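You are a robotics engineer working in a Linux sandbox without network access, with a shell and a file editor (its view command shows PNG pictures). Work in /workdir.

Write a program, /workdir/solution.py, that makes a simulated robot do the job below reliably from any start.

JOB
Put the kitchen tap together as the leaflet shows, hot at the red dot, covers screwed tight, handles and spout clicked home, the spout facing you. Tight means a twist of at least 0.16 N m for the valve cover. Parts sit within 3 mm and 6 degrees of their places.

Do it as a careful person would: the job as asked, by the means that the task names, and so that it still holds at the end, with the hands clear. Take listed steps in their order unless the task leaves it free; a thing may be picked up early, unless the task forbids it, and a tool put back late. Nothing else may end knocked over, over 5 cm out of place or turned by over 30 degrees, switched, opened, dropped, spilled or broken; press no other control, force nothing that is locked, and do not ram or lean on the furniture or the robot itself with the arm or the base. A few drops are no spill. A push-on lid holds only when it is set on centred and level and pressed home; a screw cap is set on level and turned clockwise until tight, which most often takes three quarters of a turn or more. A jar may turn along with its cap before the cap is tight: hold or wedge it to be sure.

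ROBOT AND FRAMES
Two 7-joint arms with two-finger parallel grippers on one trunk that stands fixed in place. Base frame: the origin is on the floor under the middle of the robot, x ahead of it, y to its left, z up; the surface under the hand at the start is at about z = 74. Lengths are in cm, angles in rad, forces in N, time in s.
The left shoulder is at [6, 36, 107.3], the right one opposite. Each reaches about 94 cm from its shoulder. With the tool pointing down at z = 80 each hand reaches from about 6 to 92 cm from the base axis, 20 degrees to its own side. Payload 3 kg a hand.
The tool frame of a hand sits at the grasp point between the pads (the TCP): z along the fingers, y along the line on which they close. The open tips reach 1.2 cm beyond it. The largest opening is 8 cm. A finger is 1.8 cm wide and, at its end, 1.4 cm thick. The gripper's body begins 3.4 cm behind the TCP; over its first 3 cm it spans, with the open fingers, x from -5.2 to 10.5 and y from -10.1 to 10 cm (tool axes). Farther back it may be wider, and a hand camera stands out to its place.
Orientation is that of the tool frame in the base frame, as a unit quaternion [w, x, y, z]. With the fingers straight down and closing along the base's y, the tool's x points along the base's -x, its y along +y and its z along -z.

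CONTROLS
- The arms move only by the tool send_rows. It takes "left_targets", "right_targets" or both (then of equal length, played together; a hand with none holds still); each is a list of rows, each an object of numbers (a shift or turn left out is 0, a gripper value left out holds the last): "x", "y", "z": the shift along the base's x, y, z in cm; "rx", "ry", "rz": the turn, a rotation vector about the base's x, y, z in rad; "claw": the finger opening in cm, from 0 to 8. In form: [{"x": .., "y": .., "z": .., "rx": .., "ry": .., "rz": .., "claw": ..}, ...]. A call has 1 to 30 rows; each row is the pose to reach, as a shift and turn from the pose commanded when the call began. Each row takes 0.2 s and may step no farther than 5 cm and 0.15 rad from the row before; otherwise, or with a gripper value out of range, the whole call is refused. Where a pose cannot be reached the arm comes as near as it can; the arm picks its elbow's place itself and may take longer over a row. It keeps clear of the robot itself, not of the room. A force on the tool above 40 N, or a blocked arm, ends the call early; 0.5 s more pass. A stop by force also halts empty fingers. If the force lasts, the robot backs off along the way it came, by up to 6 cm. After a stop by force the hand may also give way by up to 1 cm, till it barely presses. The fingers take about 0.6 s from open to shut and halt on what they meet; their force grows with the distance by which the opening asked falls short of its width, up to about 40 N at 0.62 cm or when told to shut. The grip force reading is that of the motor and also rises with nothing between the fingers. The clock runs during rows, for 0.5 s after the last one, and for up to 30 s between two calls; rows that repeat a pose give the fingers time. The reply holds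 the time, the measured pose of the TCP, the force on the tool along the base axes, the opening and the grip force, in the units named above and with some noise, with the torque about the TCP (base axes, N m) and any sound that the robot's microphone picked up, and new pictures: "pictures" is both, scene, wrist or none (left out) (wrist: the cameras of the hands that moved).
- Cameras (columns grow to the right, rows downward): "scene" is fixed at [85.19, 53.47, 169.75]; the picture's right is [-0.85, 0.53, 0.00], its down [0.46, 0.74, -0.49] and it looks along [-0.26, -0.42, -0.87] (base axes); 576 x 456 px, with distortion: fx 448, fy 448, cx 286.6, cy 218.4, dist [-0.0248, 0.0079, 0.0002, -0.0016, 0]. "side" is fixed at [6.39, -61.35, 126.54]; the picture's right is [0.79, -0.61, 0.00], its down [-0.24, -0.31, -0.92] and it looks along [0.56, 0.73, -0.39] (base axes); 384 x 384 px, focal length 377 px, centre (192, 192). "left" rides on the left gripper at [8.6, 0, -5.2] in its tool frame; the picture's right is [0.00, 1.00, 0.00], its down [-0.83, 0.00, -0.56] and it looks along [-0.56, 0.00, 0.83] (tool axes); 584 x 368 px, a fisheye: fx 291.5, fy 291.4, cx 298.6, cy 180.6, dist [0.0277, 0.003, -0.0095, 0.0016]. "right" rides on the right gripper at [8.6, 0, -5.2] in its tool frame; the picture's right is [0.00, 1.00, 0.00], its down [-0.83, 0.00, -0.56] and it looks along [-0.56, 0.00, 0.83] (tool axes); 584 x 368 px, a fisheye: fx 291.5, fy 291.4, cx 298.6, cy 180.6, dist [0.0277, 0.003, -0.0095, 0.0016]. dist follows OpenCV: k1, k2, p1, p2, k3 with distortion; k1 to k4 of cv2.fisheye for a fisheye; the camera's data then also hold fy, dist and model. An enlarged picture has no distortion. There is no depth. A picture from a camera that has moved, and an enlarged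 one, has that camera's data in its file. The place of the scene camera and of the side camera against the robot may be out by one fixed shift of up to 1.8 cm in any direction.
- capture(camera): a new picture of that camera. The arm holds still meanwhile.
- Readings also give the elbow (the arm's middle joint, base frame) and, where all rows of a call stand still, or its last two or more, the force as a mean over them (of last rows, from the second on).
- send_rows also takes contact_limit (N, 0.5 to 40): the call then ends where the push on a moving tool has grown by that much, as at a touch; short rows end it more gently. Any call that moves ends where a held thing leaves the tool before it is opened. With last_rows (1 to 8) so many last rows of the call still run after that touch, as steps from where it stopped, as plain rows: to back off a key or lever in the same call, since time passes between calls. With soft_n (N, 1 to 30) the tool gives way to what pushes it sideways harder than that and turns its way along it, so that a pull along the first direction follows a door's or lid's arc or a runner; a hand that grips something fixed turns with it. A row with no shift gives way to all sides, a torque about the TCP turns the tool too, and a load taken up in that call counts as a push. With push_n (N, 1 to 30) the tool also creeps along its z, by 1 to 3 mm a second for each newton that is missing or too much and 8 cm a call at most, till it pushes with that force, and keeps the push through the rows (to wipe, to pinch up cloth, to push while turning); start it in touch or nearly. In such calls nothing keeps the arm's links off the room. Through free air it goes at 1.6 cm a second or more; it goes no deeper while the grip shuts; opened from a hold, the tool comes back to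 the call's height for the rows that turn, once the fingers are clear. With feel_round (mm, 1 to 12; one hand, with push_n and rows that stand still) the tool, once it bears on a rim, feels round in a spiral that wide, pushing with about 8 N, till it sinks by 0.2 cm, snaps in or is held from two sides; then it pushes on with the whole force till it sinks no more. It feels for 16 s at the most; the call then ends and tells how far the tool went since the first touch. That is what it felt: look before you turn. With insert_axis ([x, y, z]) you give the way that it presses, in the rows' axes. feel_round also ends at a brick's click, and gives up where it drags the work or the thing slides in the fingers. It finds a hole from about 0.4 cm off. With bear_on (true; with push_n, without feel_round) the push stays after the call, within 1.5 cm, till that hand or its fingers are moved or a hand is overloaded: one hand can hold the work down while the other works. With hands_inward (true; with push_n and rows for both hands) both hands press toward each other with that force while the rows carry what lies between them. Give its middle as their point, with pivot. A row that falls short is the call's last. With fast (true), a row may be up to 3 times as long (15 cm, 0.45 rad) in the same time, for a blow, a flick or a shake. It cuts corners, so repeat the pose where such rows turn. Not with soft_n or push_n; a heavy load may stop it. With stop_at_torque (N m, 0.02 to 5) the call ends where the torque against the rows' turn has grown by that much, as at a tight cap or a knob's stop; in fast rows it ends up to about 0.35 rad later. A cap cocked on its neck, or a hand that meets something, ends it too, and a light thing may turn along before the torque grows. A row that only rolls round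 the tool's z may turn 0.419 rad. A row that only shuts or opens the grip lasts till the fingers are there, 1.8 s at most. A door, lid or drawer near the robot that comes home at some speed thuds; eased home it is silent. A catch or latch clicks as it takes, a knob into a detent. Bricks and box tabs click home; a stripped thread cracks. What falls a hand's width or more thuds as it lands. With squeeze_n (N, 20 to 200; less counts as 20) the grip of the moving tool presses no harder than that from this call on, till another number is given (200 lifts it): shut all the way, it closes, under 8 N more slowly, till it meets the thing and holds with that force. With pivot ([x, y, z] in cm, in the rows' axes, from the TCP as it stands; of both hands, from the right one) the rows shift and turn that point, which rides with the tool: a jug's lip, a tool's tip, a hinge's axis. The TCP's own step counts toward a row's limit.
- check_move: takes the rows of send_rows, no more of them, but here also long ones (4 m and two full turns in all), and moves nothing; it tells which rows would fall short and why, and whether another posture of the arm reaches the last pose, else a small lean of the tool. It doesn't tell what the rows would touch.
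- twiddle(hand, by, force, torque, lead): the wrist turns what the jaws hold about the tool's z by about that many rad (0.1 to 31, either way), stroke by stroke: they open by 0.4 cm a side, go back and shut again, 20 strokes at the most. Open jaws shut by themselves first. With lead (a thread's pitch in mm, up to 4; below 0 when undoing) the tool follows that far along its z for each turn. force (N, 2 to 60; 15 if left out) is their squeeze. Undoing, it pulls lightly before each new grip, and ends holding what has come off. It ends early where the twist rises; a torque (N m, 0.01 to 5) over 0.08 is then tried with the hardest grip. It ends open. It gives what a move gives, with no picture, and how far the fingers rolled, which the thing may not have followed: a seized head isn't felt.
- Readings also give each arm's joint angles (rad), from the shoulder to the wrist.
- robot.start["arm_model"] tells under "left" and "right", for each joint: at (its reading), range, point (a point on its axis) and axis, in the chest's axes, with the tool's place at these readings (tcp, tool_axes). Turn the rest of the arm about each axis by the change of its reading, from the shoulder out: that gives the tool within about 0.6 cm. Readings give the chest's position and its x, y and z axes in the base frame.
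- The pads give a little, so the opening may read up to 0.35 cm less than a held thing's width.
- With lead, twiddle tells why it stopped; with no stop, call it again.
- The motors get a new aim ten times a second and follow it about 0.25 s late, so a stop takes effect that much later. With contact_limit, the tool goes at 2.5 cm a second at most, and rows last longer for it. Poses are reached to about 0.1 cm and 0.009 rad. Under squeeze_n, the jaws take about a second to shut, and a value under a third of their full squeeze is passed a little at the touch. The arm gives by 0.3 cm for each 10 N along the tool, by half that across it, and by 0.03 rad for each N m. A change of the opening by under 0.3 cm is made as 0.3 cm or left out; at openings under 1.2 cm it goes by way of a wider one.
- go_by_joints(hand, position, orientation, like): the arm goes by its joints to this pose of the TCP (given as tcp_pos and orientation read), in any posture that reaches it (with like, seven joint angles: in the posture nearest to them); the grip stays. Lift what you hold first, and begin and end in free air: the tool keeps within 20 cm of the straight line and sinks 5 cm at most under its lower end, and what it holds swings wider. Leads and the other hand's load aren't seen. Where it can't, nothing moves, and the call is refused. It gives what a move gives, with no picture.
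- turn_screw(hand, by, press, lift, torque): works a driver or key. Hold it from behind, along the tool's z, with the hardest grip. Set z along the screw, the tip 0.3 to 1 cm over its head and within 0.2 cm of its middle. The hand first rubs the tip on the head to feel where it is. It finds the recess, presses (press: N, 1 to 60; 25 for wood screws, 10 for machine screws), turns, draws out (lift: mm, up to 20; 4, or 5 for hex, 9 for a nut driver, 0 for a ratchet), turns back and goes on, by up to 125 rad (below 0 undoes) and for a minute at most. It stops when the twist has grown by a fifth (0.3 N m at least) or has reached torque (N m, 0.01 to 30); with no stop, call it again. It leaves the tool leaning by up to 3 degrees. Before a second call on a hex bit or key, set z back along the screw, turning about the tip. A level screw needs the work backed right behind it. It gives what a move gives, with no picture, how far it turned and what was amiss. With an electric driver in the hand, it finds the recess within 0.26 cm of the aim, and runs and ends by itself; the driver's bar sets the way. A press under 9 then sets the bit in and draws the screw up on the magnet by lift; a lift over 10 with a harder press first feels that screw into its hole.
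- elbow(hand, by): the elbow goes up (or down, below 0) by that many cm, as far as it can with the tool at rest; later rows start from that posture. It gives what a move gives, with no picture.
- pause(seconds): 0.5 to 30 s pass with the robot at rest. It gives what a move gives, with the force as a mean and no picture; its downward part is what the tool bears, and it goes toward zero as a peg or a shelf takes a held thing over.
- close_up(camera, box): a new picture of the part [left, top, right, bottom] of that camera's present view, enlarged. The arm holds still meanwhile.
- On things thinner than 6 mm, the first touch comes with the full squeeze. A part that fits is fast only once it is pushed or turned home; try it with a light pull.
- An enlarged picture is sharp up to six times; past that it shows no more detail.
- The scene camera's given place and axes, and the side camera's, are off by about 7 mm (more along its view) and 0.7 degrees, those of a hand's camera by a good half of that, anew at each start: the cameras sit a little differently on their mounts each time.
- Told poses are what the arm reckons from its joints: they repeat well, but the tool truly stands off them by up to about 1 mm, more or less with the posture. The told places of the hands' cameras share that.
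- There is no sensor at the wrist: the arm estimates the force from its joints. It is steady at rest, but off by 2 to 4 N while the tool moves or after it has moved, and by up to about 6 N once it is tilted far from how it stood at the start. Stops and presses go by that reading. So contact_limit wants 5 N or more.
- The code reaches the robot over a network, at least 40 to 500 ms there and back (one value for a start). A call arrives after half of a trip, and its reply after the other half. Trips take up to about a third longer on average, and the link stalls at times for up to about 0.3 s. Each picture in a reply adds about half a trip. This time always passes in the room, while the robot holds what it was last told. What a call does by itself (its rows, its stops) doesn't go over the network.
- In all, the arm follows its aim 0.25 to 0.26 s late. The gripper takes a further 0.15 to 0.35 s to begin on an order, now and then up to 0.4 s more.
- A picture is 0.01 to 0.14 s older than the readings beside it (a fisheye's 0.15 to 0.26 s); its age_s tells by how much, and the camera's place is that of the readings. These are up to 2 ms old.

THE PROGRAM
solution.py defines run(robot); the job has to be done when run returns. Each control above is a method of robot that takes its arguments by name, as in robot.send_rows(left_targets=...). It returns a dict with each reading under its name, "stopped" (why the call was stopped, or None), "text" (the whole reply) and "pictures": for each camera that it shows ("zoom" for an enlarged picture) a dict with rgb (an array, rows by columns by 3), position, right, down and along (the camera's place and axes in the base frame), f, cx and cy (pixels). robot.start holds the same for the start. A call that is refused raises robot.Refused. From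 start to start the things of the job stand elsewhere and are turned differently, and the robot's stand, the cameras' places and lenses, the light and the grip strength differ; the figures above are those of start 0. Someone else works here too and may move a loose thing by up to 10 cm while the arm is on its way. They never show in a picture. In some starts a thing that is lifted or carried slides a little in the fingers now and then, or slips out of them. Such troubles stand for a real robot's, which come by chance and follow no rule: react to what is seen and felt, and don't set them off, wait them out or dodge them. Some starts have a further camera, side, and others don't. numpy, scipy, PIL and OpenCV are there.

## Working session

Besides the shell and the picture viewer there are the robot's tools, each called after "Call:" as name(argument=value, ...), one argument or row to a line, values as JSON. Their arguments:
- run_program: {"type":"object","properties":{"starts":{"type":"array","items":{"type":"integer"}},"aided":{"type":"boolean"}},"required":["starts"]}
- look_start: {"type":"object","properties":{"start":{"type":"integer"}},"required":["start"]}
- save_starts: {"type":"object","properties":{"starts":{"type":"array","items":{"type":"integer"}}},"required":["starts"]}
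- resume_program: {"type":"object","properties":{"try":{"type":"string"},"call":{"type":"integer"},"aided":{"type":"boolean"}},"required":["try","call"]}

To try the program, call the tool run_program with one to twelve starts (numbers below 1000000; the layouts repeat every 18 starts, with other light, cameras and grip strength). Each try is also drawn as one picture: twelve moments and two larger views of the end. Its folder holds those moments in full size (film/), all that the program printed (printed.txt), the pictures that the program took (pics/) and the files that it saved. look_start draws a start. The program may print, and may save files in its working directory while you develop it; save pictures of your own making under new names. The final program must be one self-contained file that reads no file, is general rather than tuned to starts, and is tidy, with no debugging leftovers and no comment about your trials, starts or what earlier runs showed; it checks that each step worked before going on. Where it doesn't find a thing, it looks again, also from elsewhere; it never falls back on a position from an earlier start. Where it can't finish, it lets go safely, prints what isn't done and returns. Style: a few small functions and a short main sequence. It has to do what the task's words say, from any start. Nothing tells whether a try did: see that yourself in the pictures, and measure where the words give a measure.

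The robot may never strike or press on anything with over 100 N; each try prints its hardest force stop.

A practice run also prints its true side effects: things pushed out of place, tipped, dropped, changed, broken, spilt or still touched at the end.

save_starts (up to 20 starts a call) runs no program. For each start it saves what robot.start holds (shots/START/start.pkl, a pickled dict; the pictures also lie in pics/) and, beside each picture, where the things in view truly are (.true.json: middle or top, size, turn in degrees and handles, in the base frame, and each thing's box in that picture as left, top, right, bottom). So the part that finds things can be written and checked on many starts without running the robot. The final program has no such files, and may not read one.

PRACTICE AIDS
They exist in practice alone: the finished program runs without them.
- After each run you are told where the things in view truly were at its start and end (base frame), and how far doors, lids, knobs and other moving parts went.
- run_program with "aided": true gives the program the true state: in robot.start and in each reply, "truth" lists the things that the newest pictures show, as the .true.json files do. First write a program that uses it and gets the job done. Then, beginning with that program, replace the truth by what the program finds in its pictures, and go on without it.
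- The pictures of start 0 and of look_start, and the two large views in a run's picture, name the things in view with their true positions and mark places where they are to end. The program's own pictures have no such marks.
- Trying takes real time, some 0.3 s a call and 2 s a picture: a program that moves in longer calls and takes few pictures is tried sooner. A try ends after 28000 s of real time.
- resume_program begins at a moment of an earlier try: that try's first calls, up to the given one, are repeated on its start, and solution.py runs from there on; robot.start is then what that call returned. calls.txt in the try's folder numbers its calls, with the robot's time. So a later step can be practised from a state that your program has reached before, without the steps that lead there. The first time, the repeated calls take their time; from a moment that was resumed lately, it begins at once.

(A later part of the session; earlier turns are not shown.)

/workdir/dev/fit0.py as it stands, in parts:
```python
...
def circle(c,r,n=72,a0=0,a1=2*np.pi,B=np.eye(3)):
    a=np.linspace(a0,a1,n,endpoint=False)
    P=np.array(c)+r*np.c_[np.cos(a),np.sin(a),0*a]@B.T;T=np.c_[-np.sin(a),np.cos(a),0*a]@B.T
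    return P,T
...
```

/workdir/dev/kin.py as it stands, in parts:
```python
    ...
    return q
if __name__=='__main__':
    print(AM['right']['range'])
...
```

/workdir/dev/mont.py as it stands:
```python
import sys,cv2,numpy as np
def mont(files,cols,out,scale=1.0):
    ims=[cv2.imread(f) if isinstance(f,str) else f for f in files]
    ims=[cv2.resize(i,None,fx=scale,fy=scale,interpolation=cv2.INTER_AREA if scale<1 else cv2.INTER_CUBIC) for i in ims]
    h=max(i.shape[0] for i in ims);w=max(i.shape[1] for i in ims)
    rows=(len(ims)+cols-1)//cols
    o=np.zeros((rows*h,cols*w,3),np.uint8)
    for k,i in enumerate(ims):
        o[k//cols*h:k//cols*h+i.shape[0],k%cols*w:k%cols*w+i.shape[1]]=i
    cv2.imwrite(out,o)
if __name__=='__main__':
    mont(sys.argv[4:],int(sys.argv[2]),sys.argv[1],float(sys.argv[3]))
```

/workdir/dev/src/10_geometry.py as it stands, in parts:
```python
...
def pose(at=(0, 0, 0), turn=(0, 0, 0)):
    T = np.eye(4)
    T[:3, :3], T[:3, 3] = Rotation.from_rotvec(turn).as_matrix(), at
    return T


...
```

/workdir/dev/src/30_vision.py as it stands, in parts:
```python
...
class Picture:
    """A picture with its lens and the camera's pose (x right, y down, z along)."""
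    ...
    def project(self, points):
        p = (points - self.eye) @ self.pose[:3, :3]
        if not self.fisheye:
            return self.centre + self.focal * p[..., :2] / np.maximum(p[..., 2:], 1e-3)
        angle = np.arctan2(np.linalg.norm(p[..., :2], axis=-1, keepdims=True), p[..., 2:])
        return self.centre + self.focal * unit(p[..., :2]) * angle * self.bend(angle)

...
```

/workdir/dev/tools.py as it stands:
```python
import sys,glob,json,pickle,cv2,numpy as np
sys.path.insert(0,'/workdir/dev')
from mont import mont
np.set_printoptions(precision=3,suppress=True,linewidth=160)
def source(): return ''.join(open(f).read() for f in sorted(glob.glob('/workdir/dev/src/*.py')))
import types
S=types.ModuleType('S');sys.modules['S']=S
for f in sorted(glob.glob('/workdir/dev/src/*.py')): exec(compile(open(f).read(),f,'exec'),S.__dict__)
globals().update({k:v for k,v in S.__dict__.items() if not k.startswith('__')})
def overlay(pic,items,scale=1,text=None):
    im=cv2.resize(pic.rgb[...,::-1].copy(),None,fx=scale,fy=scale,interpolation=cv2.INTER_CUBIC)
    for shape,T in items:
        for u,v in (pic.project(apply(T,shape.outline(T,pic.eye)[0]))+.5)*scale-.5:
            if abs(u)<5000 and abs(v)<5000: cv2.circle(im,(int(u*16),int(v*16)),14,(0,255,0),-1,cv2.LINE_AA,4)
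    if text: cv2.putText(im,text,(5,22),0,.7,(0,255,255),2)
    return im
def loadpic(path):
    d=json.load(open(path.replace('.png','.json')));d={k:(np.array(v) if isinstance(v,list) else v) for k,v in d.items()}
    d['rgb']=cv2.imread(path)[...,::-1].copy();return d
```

```bash
cd /workdir; cat dev/m4.py; python3 - <<'E'
import pickle,json
d=pickle.load(open('shots/0/start.pkl','rb'))
for k,v in d.items():
    if k=='pictures':
        for c,p in v.items(): print(c,{a:(b if a!='rgb' else b.shape) for a,b in p.items()})
    else: print(k,v)
print(open('shots/0/pics/000_scene.true.json').read()[:5000])
E
ls shots/0/pics; cat runs/009_start0/calls.txt | tail -30
```

```text
from tools import *
c=np.load('cal0b.npy');ML=pose(c[:3],c[3:6]);MR=pose([-0.302,0.47,-0.807],[0.006,0.006,0.004])
def L(r,n,M=ML):
    d=pickle.load(open(f'../runs/{r}_start0/{n}.pkl','rb'));p=Picture(d,M);p.tool=pose(d['tcp']);p.tool[:3,:3]=d['R'];return p
def hexe(z0,z1,r=1.3):
    k=[np.array([r*np.cos(a),r*np.sin(a),0]) for a in np.arange(7)*np.pi/3]
    return [(k[i]+z*Z,k[i+1]+z*Z) for i in range(6) for z in (z0,z1)]
mk=dict(
valve=(lambda d:Shape([upright(d[0],d[1],d[2],rims='a'),upright(1.1,d[2],d[3],rims='',sides=False),upright(d[4],d[3],d[5],rims='b',sides=False),upright(d[6],3.1,5.75,rims=''),upright(d[7],5.75,6.1,rims='b',sides=False)],hexe(d[2],d[3],d[8])),[.95,.3,2.2,3.0,.95,3.1,.4,.26,1.3]),
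cover=(lambda d:Shape([upright(d[0],d[1],2.6,bore=d[2])]),[1.9,0,.51]),
bush=(lambda d:Shape([upright(d[0],d[1],d[2],rims='a'),upright(d[3],d[2],2.9,bore=d[4])]),[1.37,0,2,1.7,1.06]),
handle=(lambda d:Shape([upright(d[0],0,d[1]),upright(d[2],d[1],d[3],rims='b',sides=False)]+[Rod(d[4]*Z+s*.9*a,d[4]*Z+s*2.1*a,d[5],rims='') for a in (X,Y) for s in (1,-1)]+[Rod(d[4]*Z+s*2.3*a,d[4]*Z+s*2.7*a,d[6],rims='') for a in (X,Y) for s in (1,-1)]),[1.05,2.95,.87,3.1,2.3,.35,.45]))
ims=[]
def go(kind,lst):
    f,d0=mk[kind];d0=np.array(d0,float);Ts=[]
    for p,T in lst:
        T=search(p,f(d0),[T],.5,unit(p.eye-T[:3,3]))[0][1];Ts.append(refine([p],f(d0),T,[.2,.2,.2,.01,.01,.05])[1])
    n=len(d0)
    def views(x):
        s=f(d0+x[:n]);return [(p,s,T@pose(x[n+6*i:n+6*i+3],x[n+6*i+3:n+6*i+6])) for i,((p,_),T) in enumerate(zip(lst,Ts))]
    # dimensions move the outline itself, so search them one at a time
    d=d0.copy()
    for it in range(2):
        for j in range(n):
            best=max(np.arange(-.12,.121,.02),key=lambda e:sum(agreement(p,T,f(d+e*np.eye(n)[j]).outline(T,p.eye),2)[0,0] for (p,_),T in zip(lst,Ts)));d[j]+=best
        Ts=[refine([p],f(d),T,[.2,.2,.2,.01,.01,.05])[1] for (p,_),T in zip(lst,Ts)]
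    print(kind,d)
    for (p,T0),T in zip(lst,Ts): print('  ',round(score(p,f(d),T),2),T[:3,3]-T0[:3,3],rotvec(T@inv(T0)))
    for (p,T0),T in list(zip(lst,Ts))[:3]: ims.append(overlay(p,[(f(d),T)]))
def held(p,h,yaw,tilt=0): return p,pose(p.tool[:3,3]-h*Z,[0,0,yaw])
rad=np.radians
go('valve',[held(L('005','cold_held'),3.46,rad(-117)),(L('003','valve0'),pose([52.1,29,74],rad(-117)*Z)),(L('003','valve1'),pose([52.1,29,74],rad(-117)*Z)),held(L('005','hot_held'),3.4,rad(50))])
go('cover',[held(L('005','c1_held'),2.02,0),(L('003','cover0'),pose([54.7,43.4,74])),held(L('005','c2_held'),1.94,0)])
go('bush',[held(L('008','bush_held'),3.03,0),(L('003','bush0'),pose([57.3,22.6,74])),(L('003','bush1'),pose([57.3,22.6,74]))])
go('handle',[held(L('008','hot_held'),2.4,rad(45)),(L('003','handle0',MR),pose([50.8,-12.5,74],rad(-40)*Z)),(L('003','handle1',MR),pose([50.8,-12.5,74],rad(-40)*Z)),held(L('008','cold_held'),2.4,rad(-40))])
mont(ims,4,'a.png',.8)
stopped None
text time_s: 0.0
left_tcp_pos: [51.87, 23.4, 113.14]
left_orientation: [0.0, 0.0, 1.0, 0.0]
left_ft_force: [0.0, 0.0, 0.0]
left_torque: [0.0, 0.0, 0.0]
left_opening: 8.0
left_grasp_force: 0.1
left_joint angles: [0.108, -0.258, 0.147, 2.194, 0.04, 1.204, 0.236]
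left_elbow: [5.7, 34.81, 139.9]
right_tcp_pos: [56.89, -16.99, 111.61]
right_orientation: [0.0, 0.0, 1.0, 0.0]
right_ft_force: [0.0, 0.0, 0.0]
right_torque: [0.0, 0.0, 0.0]
right_opening: 8.0
right_grasp_force: 0.1
right_joint angles: [0.274, -0.044, 0.082, 2.004, 0.003, 1.182, 0.354]
right_elbow: [12.39, -33.49, 139.19]
chest position: [0.01, -0.0, 107.32]
chest axes: [[1.0, 0.0, 0.0], [0.0, 1.0, 0.0], [0.0, 0.0, 1.0]]
time_s 0.0
left_tcp_pos [51.87, 23.4, 113.14]
left_orientation [0.0, 0.0, 1.0, 0.0]
left_ft_force [0.0, 0.0, 0.0]
left_torque [0.0, 0.0, 0.0]
left_opening 8.0
left_grasp_force 0.1
left_joint angles [0.108, -0.258, 0.147, 2.194, 0.04, 1.204, 0.236]
left_elbow [5.7, 34.81, 139.9]
right_tcp_pos [56.89, -16.99, 111.61]
right_orientation [0.0, 0.0, 1.0, 0.0]
right_ft_force [0.0, 0.0, 0.0]
right_torque [0.0, 0.0, 0.0]
right_opening 8.0
right_grasp_force 0.1
right_joint angles [0.274, -0.044, 0.082, 2.004, 0.003, 1.182, 0.354]
right_elbow [12.39, -33.49, 139.19]
chest position [0.01, -0.0, 107.32]
chest axes [[1.0, 0.0, 0.0], [0.0, 1.0, 0.0], [0.0, 0.0, 1.0]]
scene {'position': array([ 85.19,  53.47, 169.75]), 'right': array([-0.8468,  0.5319,  0.    ]), 'down': array([ 0.4626,  0.7365, -0.4935]), 'along': array([-0.2625, -0.4179, -0.8698]), 'f': 448.0, 'cx': 286.6, 'cy': 218.4, 'fy': 448.0, 'dist': array([-0.0248,  0.0079,  0.0002, -0.0016,  0.    ]), 'model': 'radial', 'age_s': 0.069, 'rgb': (456, 576, 3)}
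right {'position': array([ 48.28, -16.99, 116.79]), 'right': array([-3.e-04,  1.e+00,  2.e-04]), 'down': array([8.273e-01, 2.000e-04, 5.618e-01]), 'along': array([ 5.618e-01,  3.000e-04, -8.273e-01]), 'f': 291.5, 'cx': 298.6, 'cy': 180.6, 'fy': 291.4, 'dist': array([ 0.0277,  0.003 , -0.0095,  0.0016]), 'model': 'fisheye', 'age_s': 0.194, 'rgb': (368, 584, 3)}
left {'position': array([ 43.29,  23.4 , 118.35]), 'right': array([1.e-04, 1.e+00, 9.e-04]), 'down': array([ 8.271e-01, -5.000e-04,  5.621e-01]), 'along': array([ 5.621e-01,  8.000e-04, -8.271e-01]), 'f': 291.5, 'cx': 298.6, 'cy': 180.6, 'fy': 291.4, 'dist': array([ 0.0277,  0.003 , -0.0095,  0.0016]), 'model': 'fisheye', 'age_s': 0.215, 'rgb': (368, 584, 3)}
side {'position': array([  6.39, -61.35, 126.54]), 'right': array([ 0.7911, -0.6117,  0.    ]), 'down': array([-0.2401, -0.3105, -0.9198]), 'along': array([ 0.5626,  0.7276, -0.3925]), 'f': 376.6, 'cx': 192.0, 'cy': 192.0, 'age_s': 0.072, 'rgb': (384, 384, 3)}
arm_model {'left': {'at': [0.10891, -0.25883, 0.14626, 2.1944, 0.03962, 1.20393, 0.23597], 'range': [[-2.86234, 2.86234], [-1.72788, 1.72788], [-2.86234, 2.86234], [0.10472, 3.03687], [-2.86234, 2.86234], [-0.57596, 3.12414], [-3.64774, 2.07694]], 'point': [[6.0, 36.0, 0.0], [6.0, 36.0, 0.0], [-2.04, 36.88, 30.55], [5.68, 34.83, 32.64], [43.32, 25.44, 26.54], [43.32, 25.44, 26.54], [51.87, 23.38, 15.84]], 'axis': [[0.0, 0.0, -1.0], [0.1087, 0.9941, 0.0], [0.2544, -0.0278, -0.9667], [0.2475, 0.9682, 0.0373], [-0.9075, 0.2182, 0.3591], [0.2339, 0.9723, 0.0003], [0.0003, -0.0003, 1.0]], 'slides': [False, False, False, False, False, False, False], 'tcp': [51.87, 23.39, 5.84], 'tool_axes': [[-1.0, 0.0002, 0.0003], [0.0002, 1.0, 0.0003], [-0.0003, 0.0003, -1.0]]}, 'right': {'at': [0.27419, -0.04363, 0.08186, 2.00311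, 0.00384, 1.18211, 0.3543], 'range': [[-2.86234, 2.86234], [-1.72788, 1.72788], [-2.86234, 2.86234], [0.10472, 3.03687], [-2.86234, 2.86234], [-0.57596, 3.12414], [-3.64774, 2.07694]], 'point': [[6.0, -36.0, 0.0], [6.0, -36.0, 0.0], [4.67, -36.37, 31.57], [12.4, -33.5, 31.93], [48.65, -20.05, 25.0], [48.65, -20.05, 25.0], [56.9, -17.0, 14.3]], 'axis': [[0.0, 0.0, 1.0], [-0.2707, 0.9627, 0.0], [-0.042, -0.0118, 0.9991], [-0.3484, 0.9373, -0.0036], [0.8678, 0.3211, -0.3792], [-0.3471, 0.9378, 0.0], [-0.0002, -0.0001, -1.0]], 'slides': [False, False, False, False, False, False, False], 'tcp': [56.89, -17.0, 4.3], 'tool_axes': [[-1.0, -0.0002, 0.0002], [-0.0002, 1.0, -0.0001], [-0.0002, -0.0001, -1.0]]}}
{"time_s": 0.0, "things": [{"name": "hot tap valve", "centre": [79.9, 9.4, 77.0], "size": [2.6, 2.3, 6.1], "yaw": 50.0, "tilt": 0, "foot_top_z": [74.0, 80.1], "box": [195, 259, 207, 274]}, {"name": "cold tap valve", "centre": [52.1, 29.0, 77.0], "size": [2.6, 2.3, 6.1], "yaw": -117.0, "tilt": 0, "foot_top_z": [74.0, 80.1], "box": [346, 265, 358, 280]}, {"name": "spout bush", "centre": [57.3, 22.6, 75.4], "size": [3.4, 3.4, 2.9], "yaw": -11.0, "tilt": 0, "foot_top_z": [74.0, 76.9], "box": [309, 254, 324, 272]}, {"name": "valve cover", "centre": [71.6, 47.5, 75.3], "size": [3.8, 3.8, 2.6], "yaw": -61.0, "tilt": 0, "foot_top_z": [74.0, 76.6], "box": [317, 387, 338, 409]}, {"name": "hot tap handle", "centre": [45.9, 3.0, 75.6], "size": [5.8, 5.8, 3.2], "yaw": 135.0, "tilt": 0, "foot_top_z": [74.0, 77.2], "box": [299, 170, 321, 190]}, {"name": "valve cover", "centre": [54.7, 43.4, 75.3], "size": [3.8, 3.8, 2.6], "yaw": -149.0, "tilt": 0, "foot_top_z": [74.0, 76.6], "box": [371, 324, 392, 345]}, {"name": "cold tap handle", "centre": [50.8, -12.5, 75.6], "size": [5.8, 5.8, 3.2], "yaw":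 -40.0, "tilt": 0, "foot_top_z": [74.0, 77.2], "box": [251, 138, 273, 157]}, {"name": "tap spout", "centre": [69.8, -16.6, 75.2], "size": [2.5, 14.5, 20.1], "yaw": -122.0, "tilt": 91, "foot_top_z": [73.8, 76.6], "box": [157, 141, 233, 187]}]}
000_left.json
000_left.png
000_left.true.json
000_right.json
000_right.png
000_right.true.json
000_scene.json
000_scene.png
000_scene.true.json
000_side.json
000_side.png
000_side.true.json
341 615.5 s capture
342 617.1 s send_rows
343 618.1 s send_rows
344 619.1 s send_rows
345 619.2 s capture
346 619.4 s capture
347 619.6 s capture
348 621.2 s send_rows
349 621.3 s close_up
350 621.5 s close_up
351 623.2 s send_rows
352 627.4 s send_rows
353 628.6 s send_rows
354 629.8 s send_rows
355 631.0 s send_rows
356 632.2 s send_rows
357 633.4 s send_rows
358 634.6 s send_rows
359 635.8 s send_rows
360 637.0 s send_rows
361 638.2 s send_rows
362 639.5 s send_rows
363 640.7 s send_rows
364 641.9 s send_rows
365 643.1 s send_rows
366 644.3 s send_rows
367 645.1 s send_rows
368 647.1 s send_rows
369 648.1 s send_rows
370 648.2 s capture
```

View /workdir/start0/pics/000_scene.png

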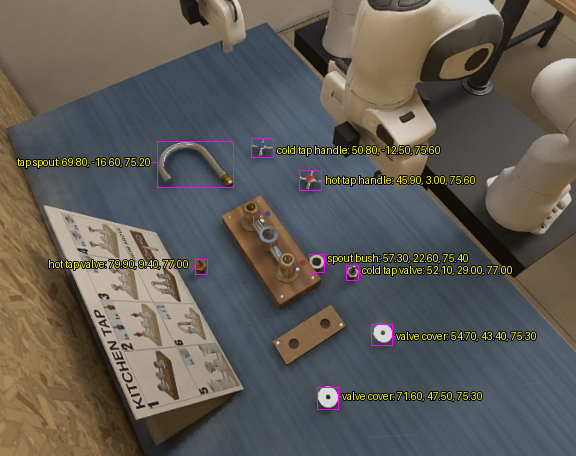

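```bash
cd /workdir; python3 dev/mont.py dev/a.png 3 0.9 $(for i in 0 1 2 3 4 5 6 7 8; do echo shots/$i/pics/000_left.png; done); python3 dev/mont.py dev/b.png 3 0.9 $(for i in 9 10 11 12 13 14 15 16 17; do echo shots/$i/pics/000_right.png; done); python3 - <<'E'
import pickle,json,glob
import numpy as np
for s in range(18):
    d=pickle.load(open(f'shots/{s}/start.pkl','rb'))
    th={}
    for f in glob.glob(f'shots/{s}/pics/*.true.json'):
        for t in json.load(open(f))['things']: th[(t['name'],tuple(t['centre'][:2]))]=t
    print(s,d['left_tcp_pos'],d['right_tcp_pos'],d['chest position'],list(d['pictures']))
    print('   ',' '.join(f"{k[0].replace('tap ','').replace('spout bush','bush').replace('valve cover','cover')}{k[1]}" for k in sorted(th)))
E
```

```text
0 [51.87, 23.4, 113.14] [56.89, -16.99, 111.61] [0.01, -0.0, 107.32] ['scene', 'right', 'left', 'side']
    cold handle(50.8, -12.5) cold valve(52.1, 29.0) hot handle(45.9, 3.0) hot valve(79.9, 9.4) bush(57.3, 22.6) spout(69.8, -16.6) cover(54.7, 43.4) cover(71.6, 47.5)
1 [60.53, 15.95, 109.92] [44.72, -26.16, 112.24] [-0.02, -0.0, 107.3] ['scene', 'right', 'left', 'side']
    cold handle(53.0, -41.9) cold valve(51.4, 28.0) hot handle(54.6, -28.9) hot valve(73.8, 22.3) bush(81.5, 7.4) spout(75.2, -31.8) cover(69.1, 27.9) cover(84.8, 21.4)
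2 [60.67, 25.3, 102.95] [51.9, -21.9, 105.38] [0.01, -0.01, 107.3] ['scene', 'right', 'left', 'side']
    cold handle(46.8, -24.9) cold valve(78.5, 32.6) hot handle(51.0, -13.8) hot valve(64.7, 27.8) bush(53.2, -3.2) leaflet(89.3, 5.1) spout(72.8, -31.3) cover(57.6, 38.2) cover(70.9, 29.8)
3 [63.52, 28.98, 106.8] [52.81, -23.65, 112.48] [0.01, -0.0, 107.3] ['scene', 'right', 'left', 'side']
    cold handle(41.5, -7.8) cold valve(85.6, 39.5) hot handle(58.1, -15.2) hot valve(54.3, 22.9) bush(76.8, 1.1) leaflet(93.0, 14.5) spout(77.1, -25.2) cover(52.8, 32.0) cover(66.8, 37.0)
4 [62.07, 14.24, 113.22] [54.7, -43.11, 107.04] [0.0, -0.01, 107.31] ['scene', 'right', 'left', 'side']
    cold handle(51.0, -38.0) cold valve(84.6, -4.3) hot handle(56.1, -19.7) hot valve(86.1, -15.3) bush(55.5, -6.2) spout(84.3, -33.0) cover(71.6, 23.6) cover(81.1, 25.4)
5 [63.25, 19.64, 105.3] [54.44, -32.65, 111.02] [0.01, 0.01, 107.3] ['scene', 'right', 'left', 'side']
    cold handle(63.1, -29.9) cold valve(64.3, 2.6) hot handle(59.5, -19.7) hot valve(64.0, 13.6) bush(57.7, -10.9) spout(79.9, -31.5) cover(68.4, 35.2) cover(91.4, 26.7)
6 [51.38, 24.47, 104.5] [64.74, -21.92, 110.02] [0.0, -0.0, 107.29] ['scene', 'right', 'left', 'side']
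    cold handle(71.1, -23.2) cold valve(49.8, 30.3) hot handle(59.8, -15.8) hot valve(80.2, 18.2) bush(64.5, 27.3) spout(83.5, -23.6) cover(63.1, 39.5) cover(78.4, 32.1)
7 [53.23, 27.77, 112.0] [53.84, -9.61, 106.28] [0.0, 0.01, 107.31] ['scene', 'right', 'left', 'side']
    cold handle(55.5, -19.7) cold valve(80.7, 10.1) hot handle(46.9, 0.2) hot valve(59.7, 15.2) bush(71.4, 49.3) spout(76.5, -23.1) cover(81.9, 38.1) cover(92.6, 31.3)
8 [57.18, 15.92, 108.16] [56.36, -37.7, 107.22] [-0.0, -0.0, 107.3] ['scene', 'right', 'left', 'side']
    cold handle(56.2, -31.3) cold valve(54.3, -3.3) hot handle(52.8, -19.6) hot valve(46.2, 27.8) bush(42.9, -7.9) spout(73.5, -27.5) cover(68.0, 42.3) cover(78.8, 18.7)
9 [48.19, 18.89, 103.7] [54.1, -29.76, 110.07] [-0.02, -0.01, 107.29] ['scene', 'right', 'left', 'side']
    cold handle(55.3, -27.3) cold valve(64.1, 8.8) hot handle(47.0, -8.3) hot valve(63.5, -9.5) bush(68.4, 21.6) spout(82.4, -38.2) cover(78.6, 31.9) cover(83.8, 22.8)
10 [49.2, 32.54, 111.66] [56.14, -14.95, 107.71] [0.01, 0.01, 107.3] ['scene', 'right', 'left', 'side']
    cold handle(57.8, -21.8) cold valve(47.3, 23.3) hot handle(49.0, -22.8) hot valve(63.8, 47.8) bush(83.9, 32.4) spout(70.7, -16.8) cover(47.7, 36.4) cover(67.5, 39.7)
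11 [49.64, 26.87, 105.85] [58.0, -20.35, 108.13] [-0.03, -0.0, 107.3] ['scene', 'right', 'left', 'side']
    cold handle(66.1, -14.3) cold valve(53.5, 7.3) hot handle(58.1, -3.6) hot valve(63.8, 29.1) bush(86.3, 24.4) spout(82.2, -16.2) cover(74.9, 39.2) cover(82.7, 45.9)
12 [60.03, 23.86, 111.94] [57.86, -29.26, 112.78] [0.0, -0.0, 107.29] ['scene', 'right', 'left', 'side']
    cold handle(46.6, -23.1) cold valve(68.7, 28.6) hot handle(58.8, -16.4) hot valve(61.6, 27.5) bush(58.1, -8.2) spout(74.2, -32.4) cover(74.6, 37.7) cover(86.4, 34.2)
13 [54.04, 26.08, 106.18] [52.56, -14.03, 113.04] [-0.01, 0.0, 107.29] ['scene', 'right', 'left', 'side']
    cold handle(54.7, -11.1) cold valve(78.5, 26.3) hot handle(50.3, 1.9) hot valve(47.2, 22.3) bush(55.1, 9.6) spout(70.8, -16.1) cover(60.0, 45.5) cover(73.3, 48.7)
14 [48.2, 5.82, 103.45] [45.25, -33.21, 113.14] [-0.0, -0.01, 107.31] ['scene', 'right', 'left', 'side']
    cold handle(42.8, -30.5) cold valve(76.6, 8.2) hot handle(48.6, -18.4) hot valve(71.1, -2.7) bush(50.1, -3.2) spout(72.5, -35.3) cover(68.4, 25.7) cover(78.3, 20.9)
15 [46.89, 26.8, 105.35] [54.63, -15.03, 105.57] [-0.01, -0.0, 107.29] ['scene', 'right', 'left', 'side']
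    cold handle(50.9, -22.0) cold valve(77.2, 17.6) hot handle(39.5, 0.8) hot valve(57.0, 17.1) bush(78.5, 37.4) spout(74.3, -22.8) cover(54.3, 34.6) cover(64.8, 49.0)
16 [60.83, 13.62, 109.62] [42.88, -33.69, 105.27] [0.02, -0.01, 107.31] ['scene', 'right', 'left', 'side']
    cold handle(69.0, -39.4) cold valve(51.5, 8.4) hot handle(52.9, -19.5) hot valve(83.6, 0.0) bush(52.1, -10.3) spout(83.4, -30.2) cover(57.7, 9.3) cover(84.2, 27.2)
17 [66.78, 20.28, 106.94] [51.12, -30.58, 108.85] [0.01, -0.01, 107.3] ['scene', 'right', 'left', 'side']
    cold handle(56.1, -33.2) cold valve(59.9, -5.7) hot handle(61.8, -21.2) hot valve(47.1, 10.4) bush(79.1, 29.2) leaflet(95.0, 12.2) spout(77.7, -31.5) cover(71.5, 28.0) cover(72.5, 35.1)
```

View /workdir/dev/a.png

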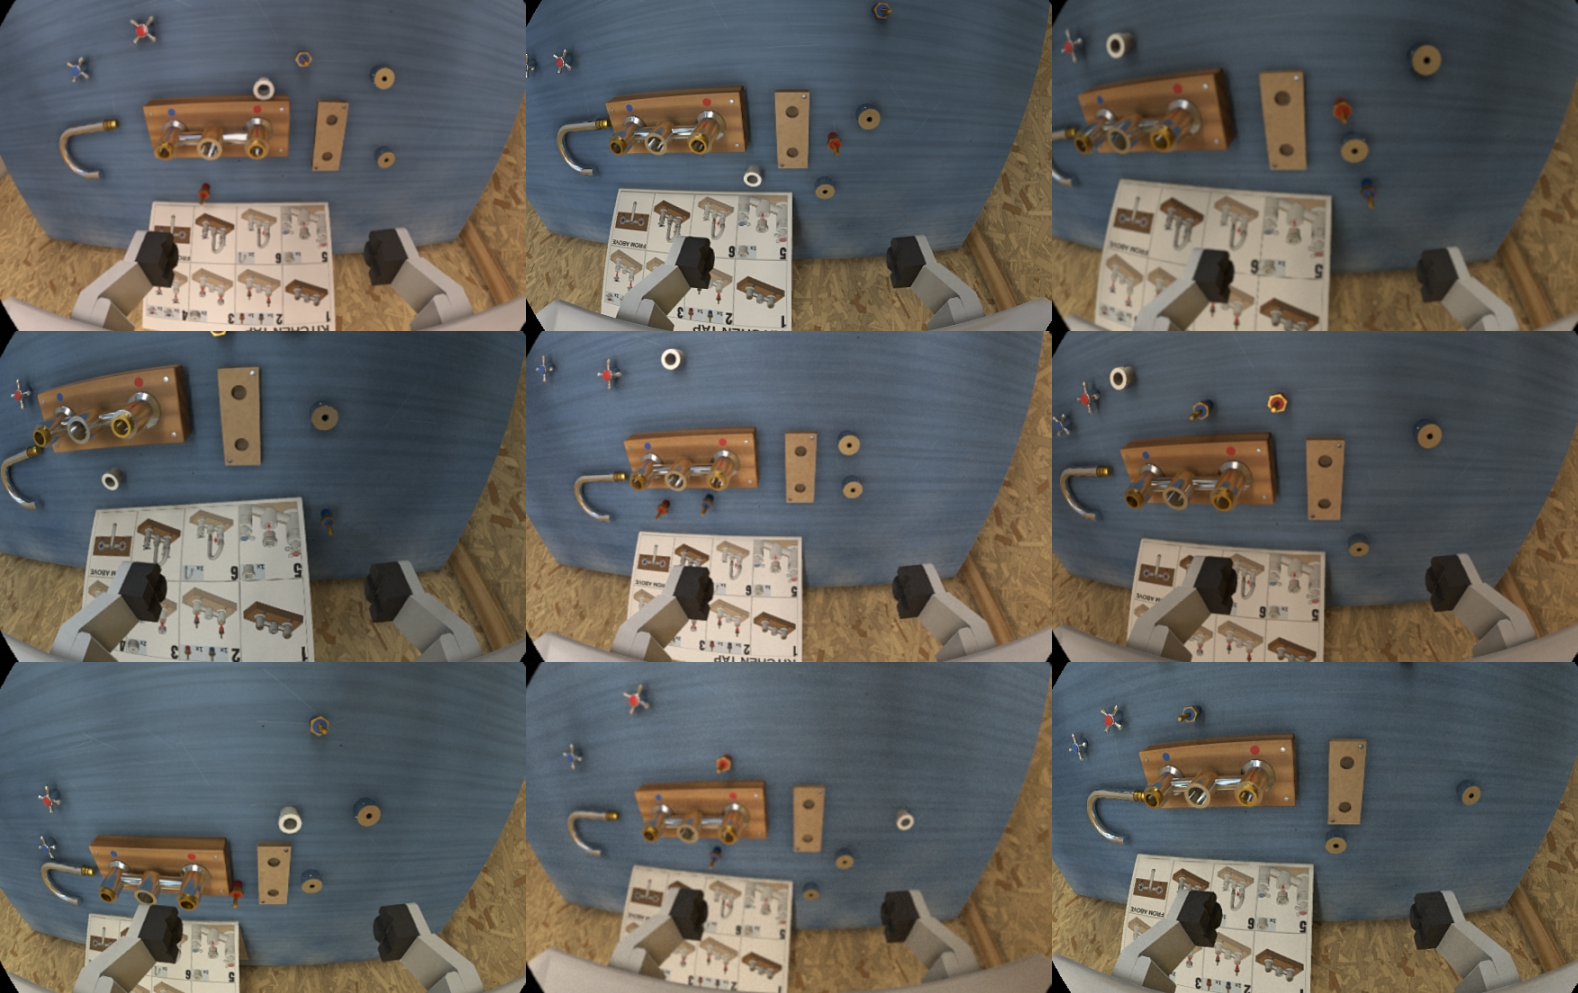

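View /workdir/dev/b.png

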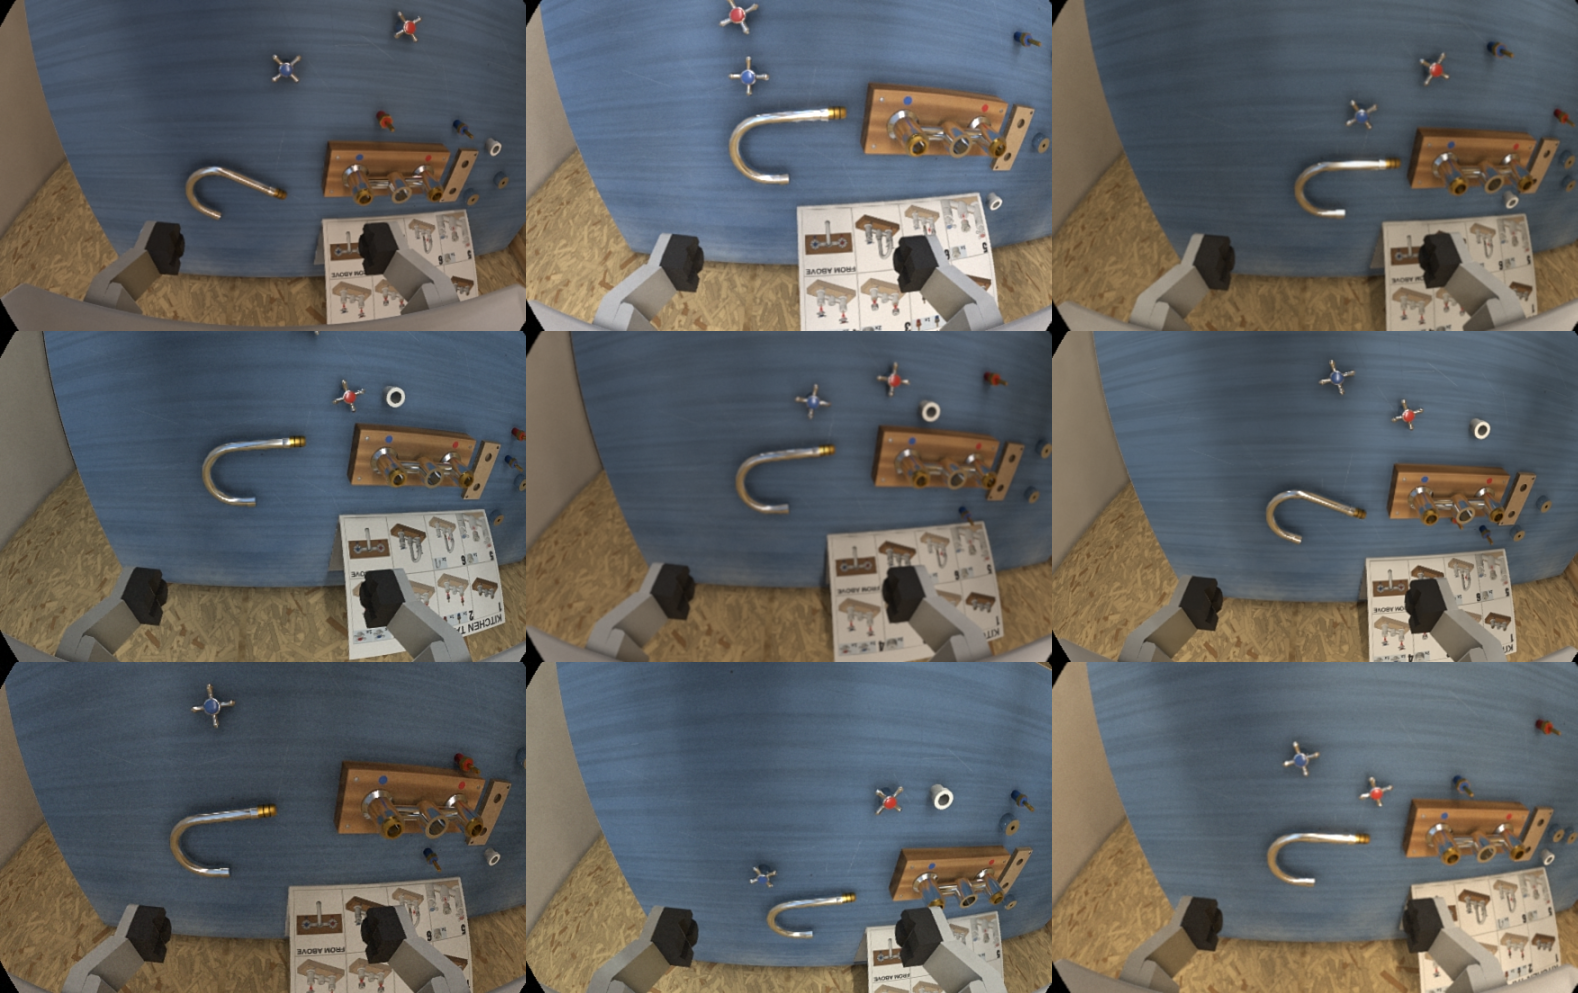

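```bash
cd /workdir; cat > dev/t1.py <<'E'
from tools import *
def shot(s,side):
    d=pickle.load(open(f'/workdir/shots/{s}/start.pkl','rb'));return Picture(d['pictures'][side])
def oddness(p):
    logs=np.log(p.smooth+12)
    tint=np.dstack([logs[...,2]-logs[...,0],logs[...,1]-(logs[...,0]+logs[...,2])/2*1.0,logs.mean(2)])
    blue=tint[...,0]>0.15
    usual=np.median(tint[blue],axis=0)
    table=(np.abs(tint-usual)<[0.2,0.08,0.7]).all(2).astype(np.float32)[...,None]
    local=(cv2.GaussianBlur(tint*table,(0,0),14)+1e-3*usual)/(cv2.GaussianBlur(table,(0,0),14)[...,None]+1e-3)
    d=tint-local
    return d,usual
if __name__=='__main__':
    ims=[]
    for s,side in ((3,'left'),(13,'right'),(16,'right'),(7,'left')):
        p=shot(s,side);d,u=oddness(p);print(u)
        ims+=[np.clip(128+d[...,k]*g,0,255).astype(np.uint8)[...,None].repeat(3,2) for k,g in ((0,500),(1,1000),(2,250))]
    mont(ims,3,'/workdir/dev/a.png',.9)
E
cd dev; python3 t1.py
```

```text
[0.291 0.018 4.404]
[ 0.252 -0.     4.512]
[0.338 0.012 4.714]
[0.189 0.015 4.659]
```

View /workdir/dev/a.png

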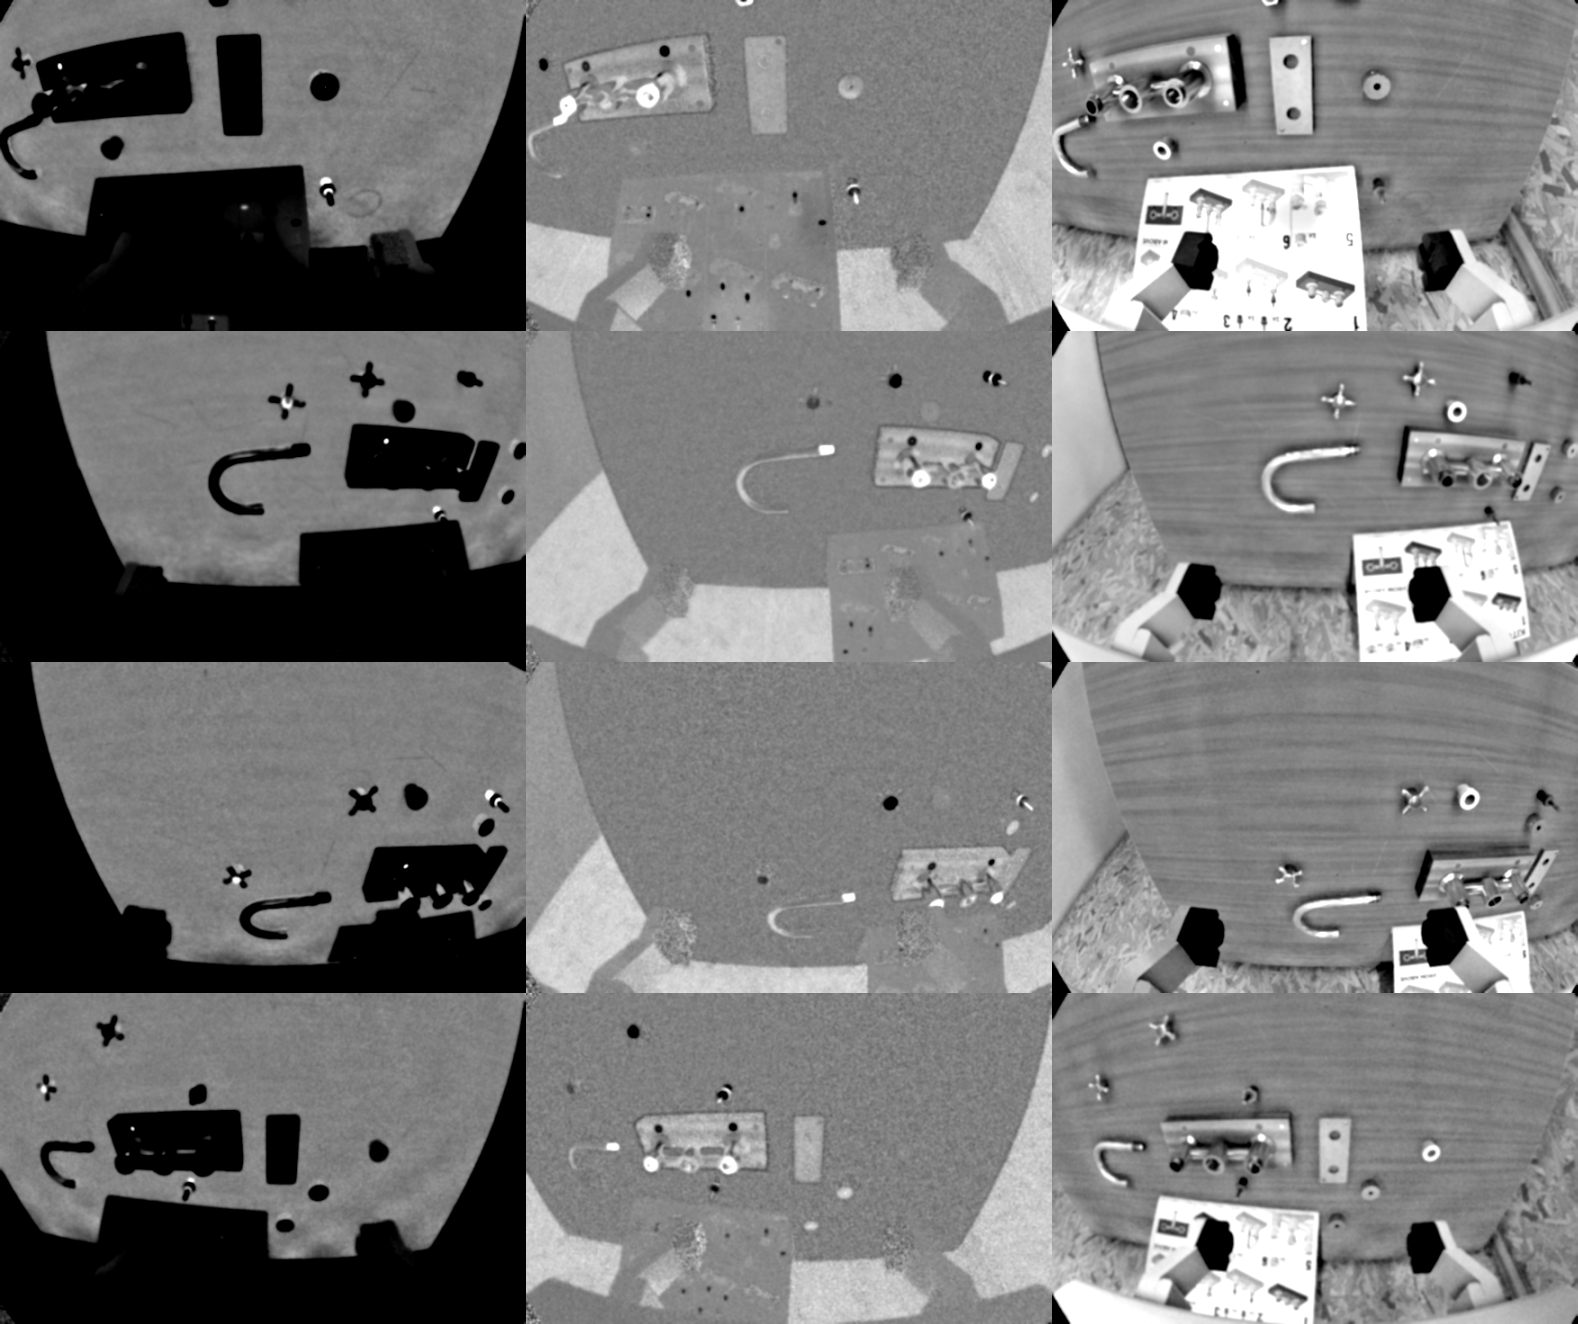

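```bash
cd /workdir/dev; cat > t2.py <<'E'
from tools import *
import json
for s in (2,3,17):
    for f in glob.glob(f'/workdir/shots/{s}/pics/*.true.json'):
        for t in json.load(open(f))['things']:
            if t['name']=='leaflet': print(s,f[-22:],t)
def box(x,y,z):
    k=[np.array(p,float) for p in ((-x,-y,z),(x,-y,z),(x,y,z),(-x,y,z))];return [(k[i-1],k[i]) for i in range(4)]
c=np.load('cal0b.npy');ML=pose(c[:3],c[3:6]);MR=pose([-0.302,0.47,-0.807],[0.006,0.006,0.004])
d=pickle.load(open('/workdir/shots/0/start.pkl','rb'))
L=Picture(d['pictures']['left'],ML);R=Picture(d['pictures']['right'],MR)
def ortho(p,z,x0=50,x1=110,y0=-15,y1=55,k=12):
    xs=np.arange(x0*k,x1*k)/k;ys=np.arange(y0*k,y1*k)/k
    P=np.dstack([xs[:,None]+0*ys,ys+0*xs[:,None],z+0*ys+0*xs[:,None]])
    im=cv2.remap(p.rgb,p.project(P).astype(np.float32),None,cv2.INTER_CUBIC)[...,::-1].copy()
    for x in range(x0,x1,5):
        for y in range(y0,y1,5): cv2.circle(im,((y-y0)*k,(x-x0)*k),2,(0,255,0) if x%10 or y%10 else (0,0,255),-1)
    return im
mont([ortho(L,75),ortho(R,75)],2,'a.png')
E
python3 t2.py
```

```text
(no output)
```

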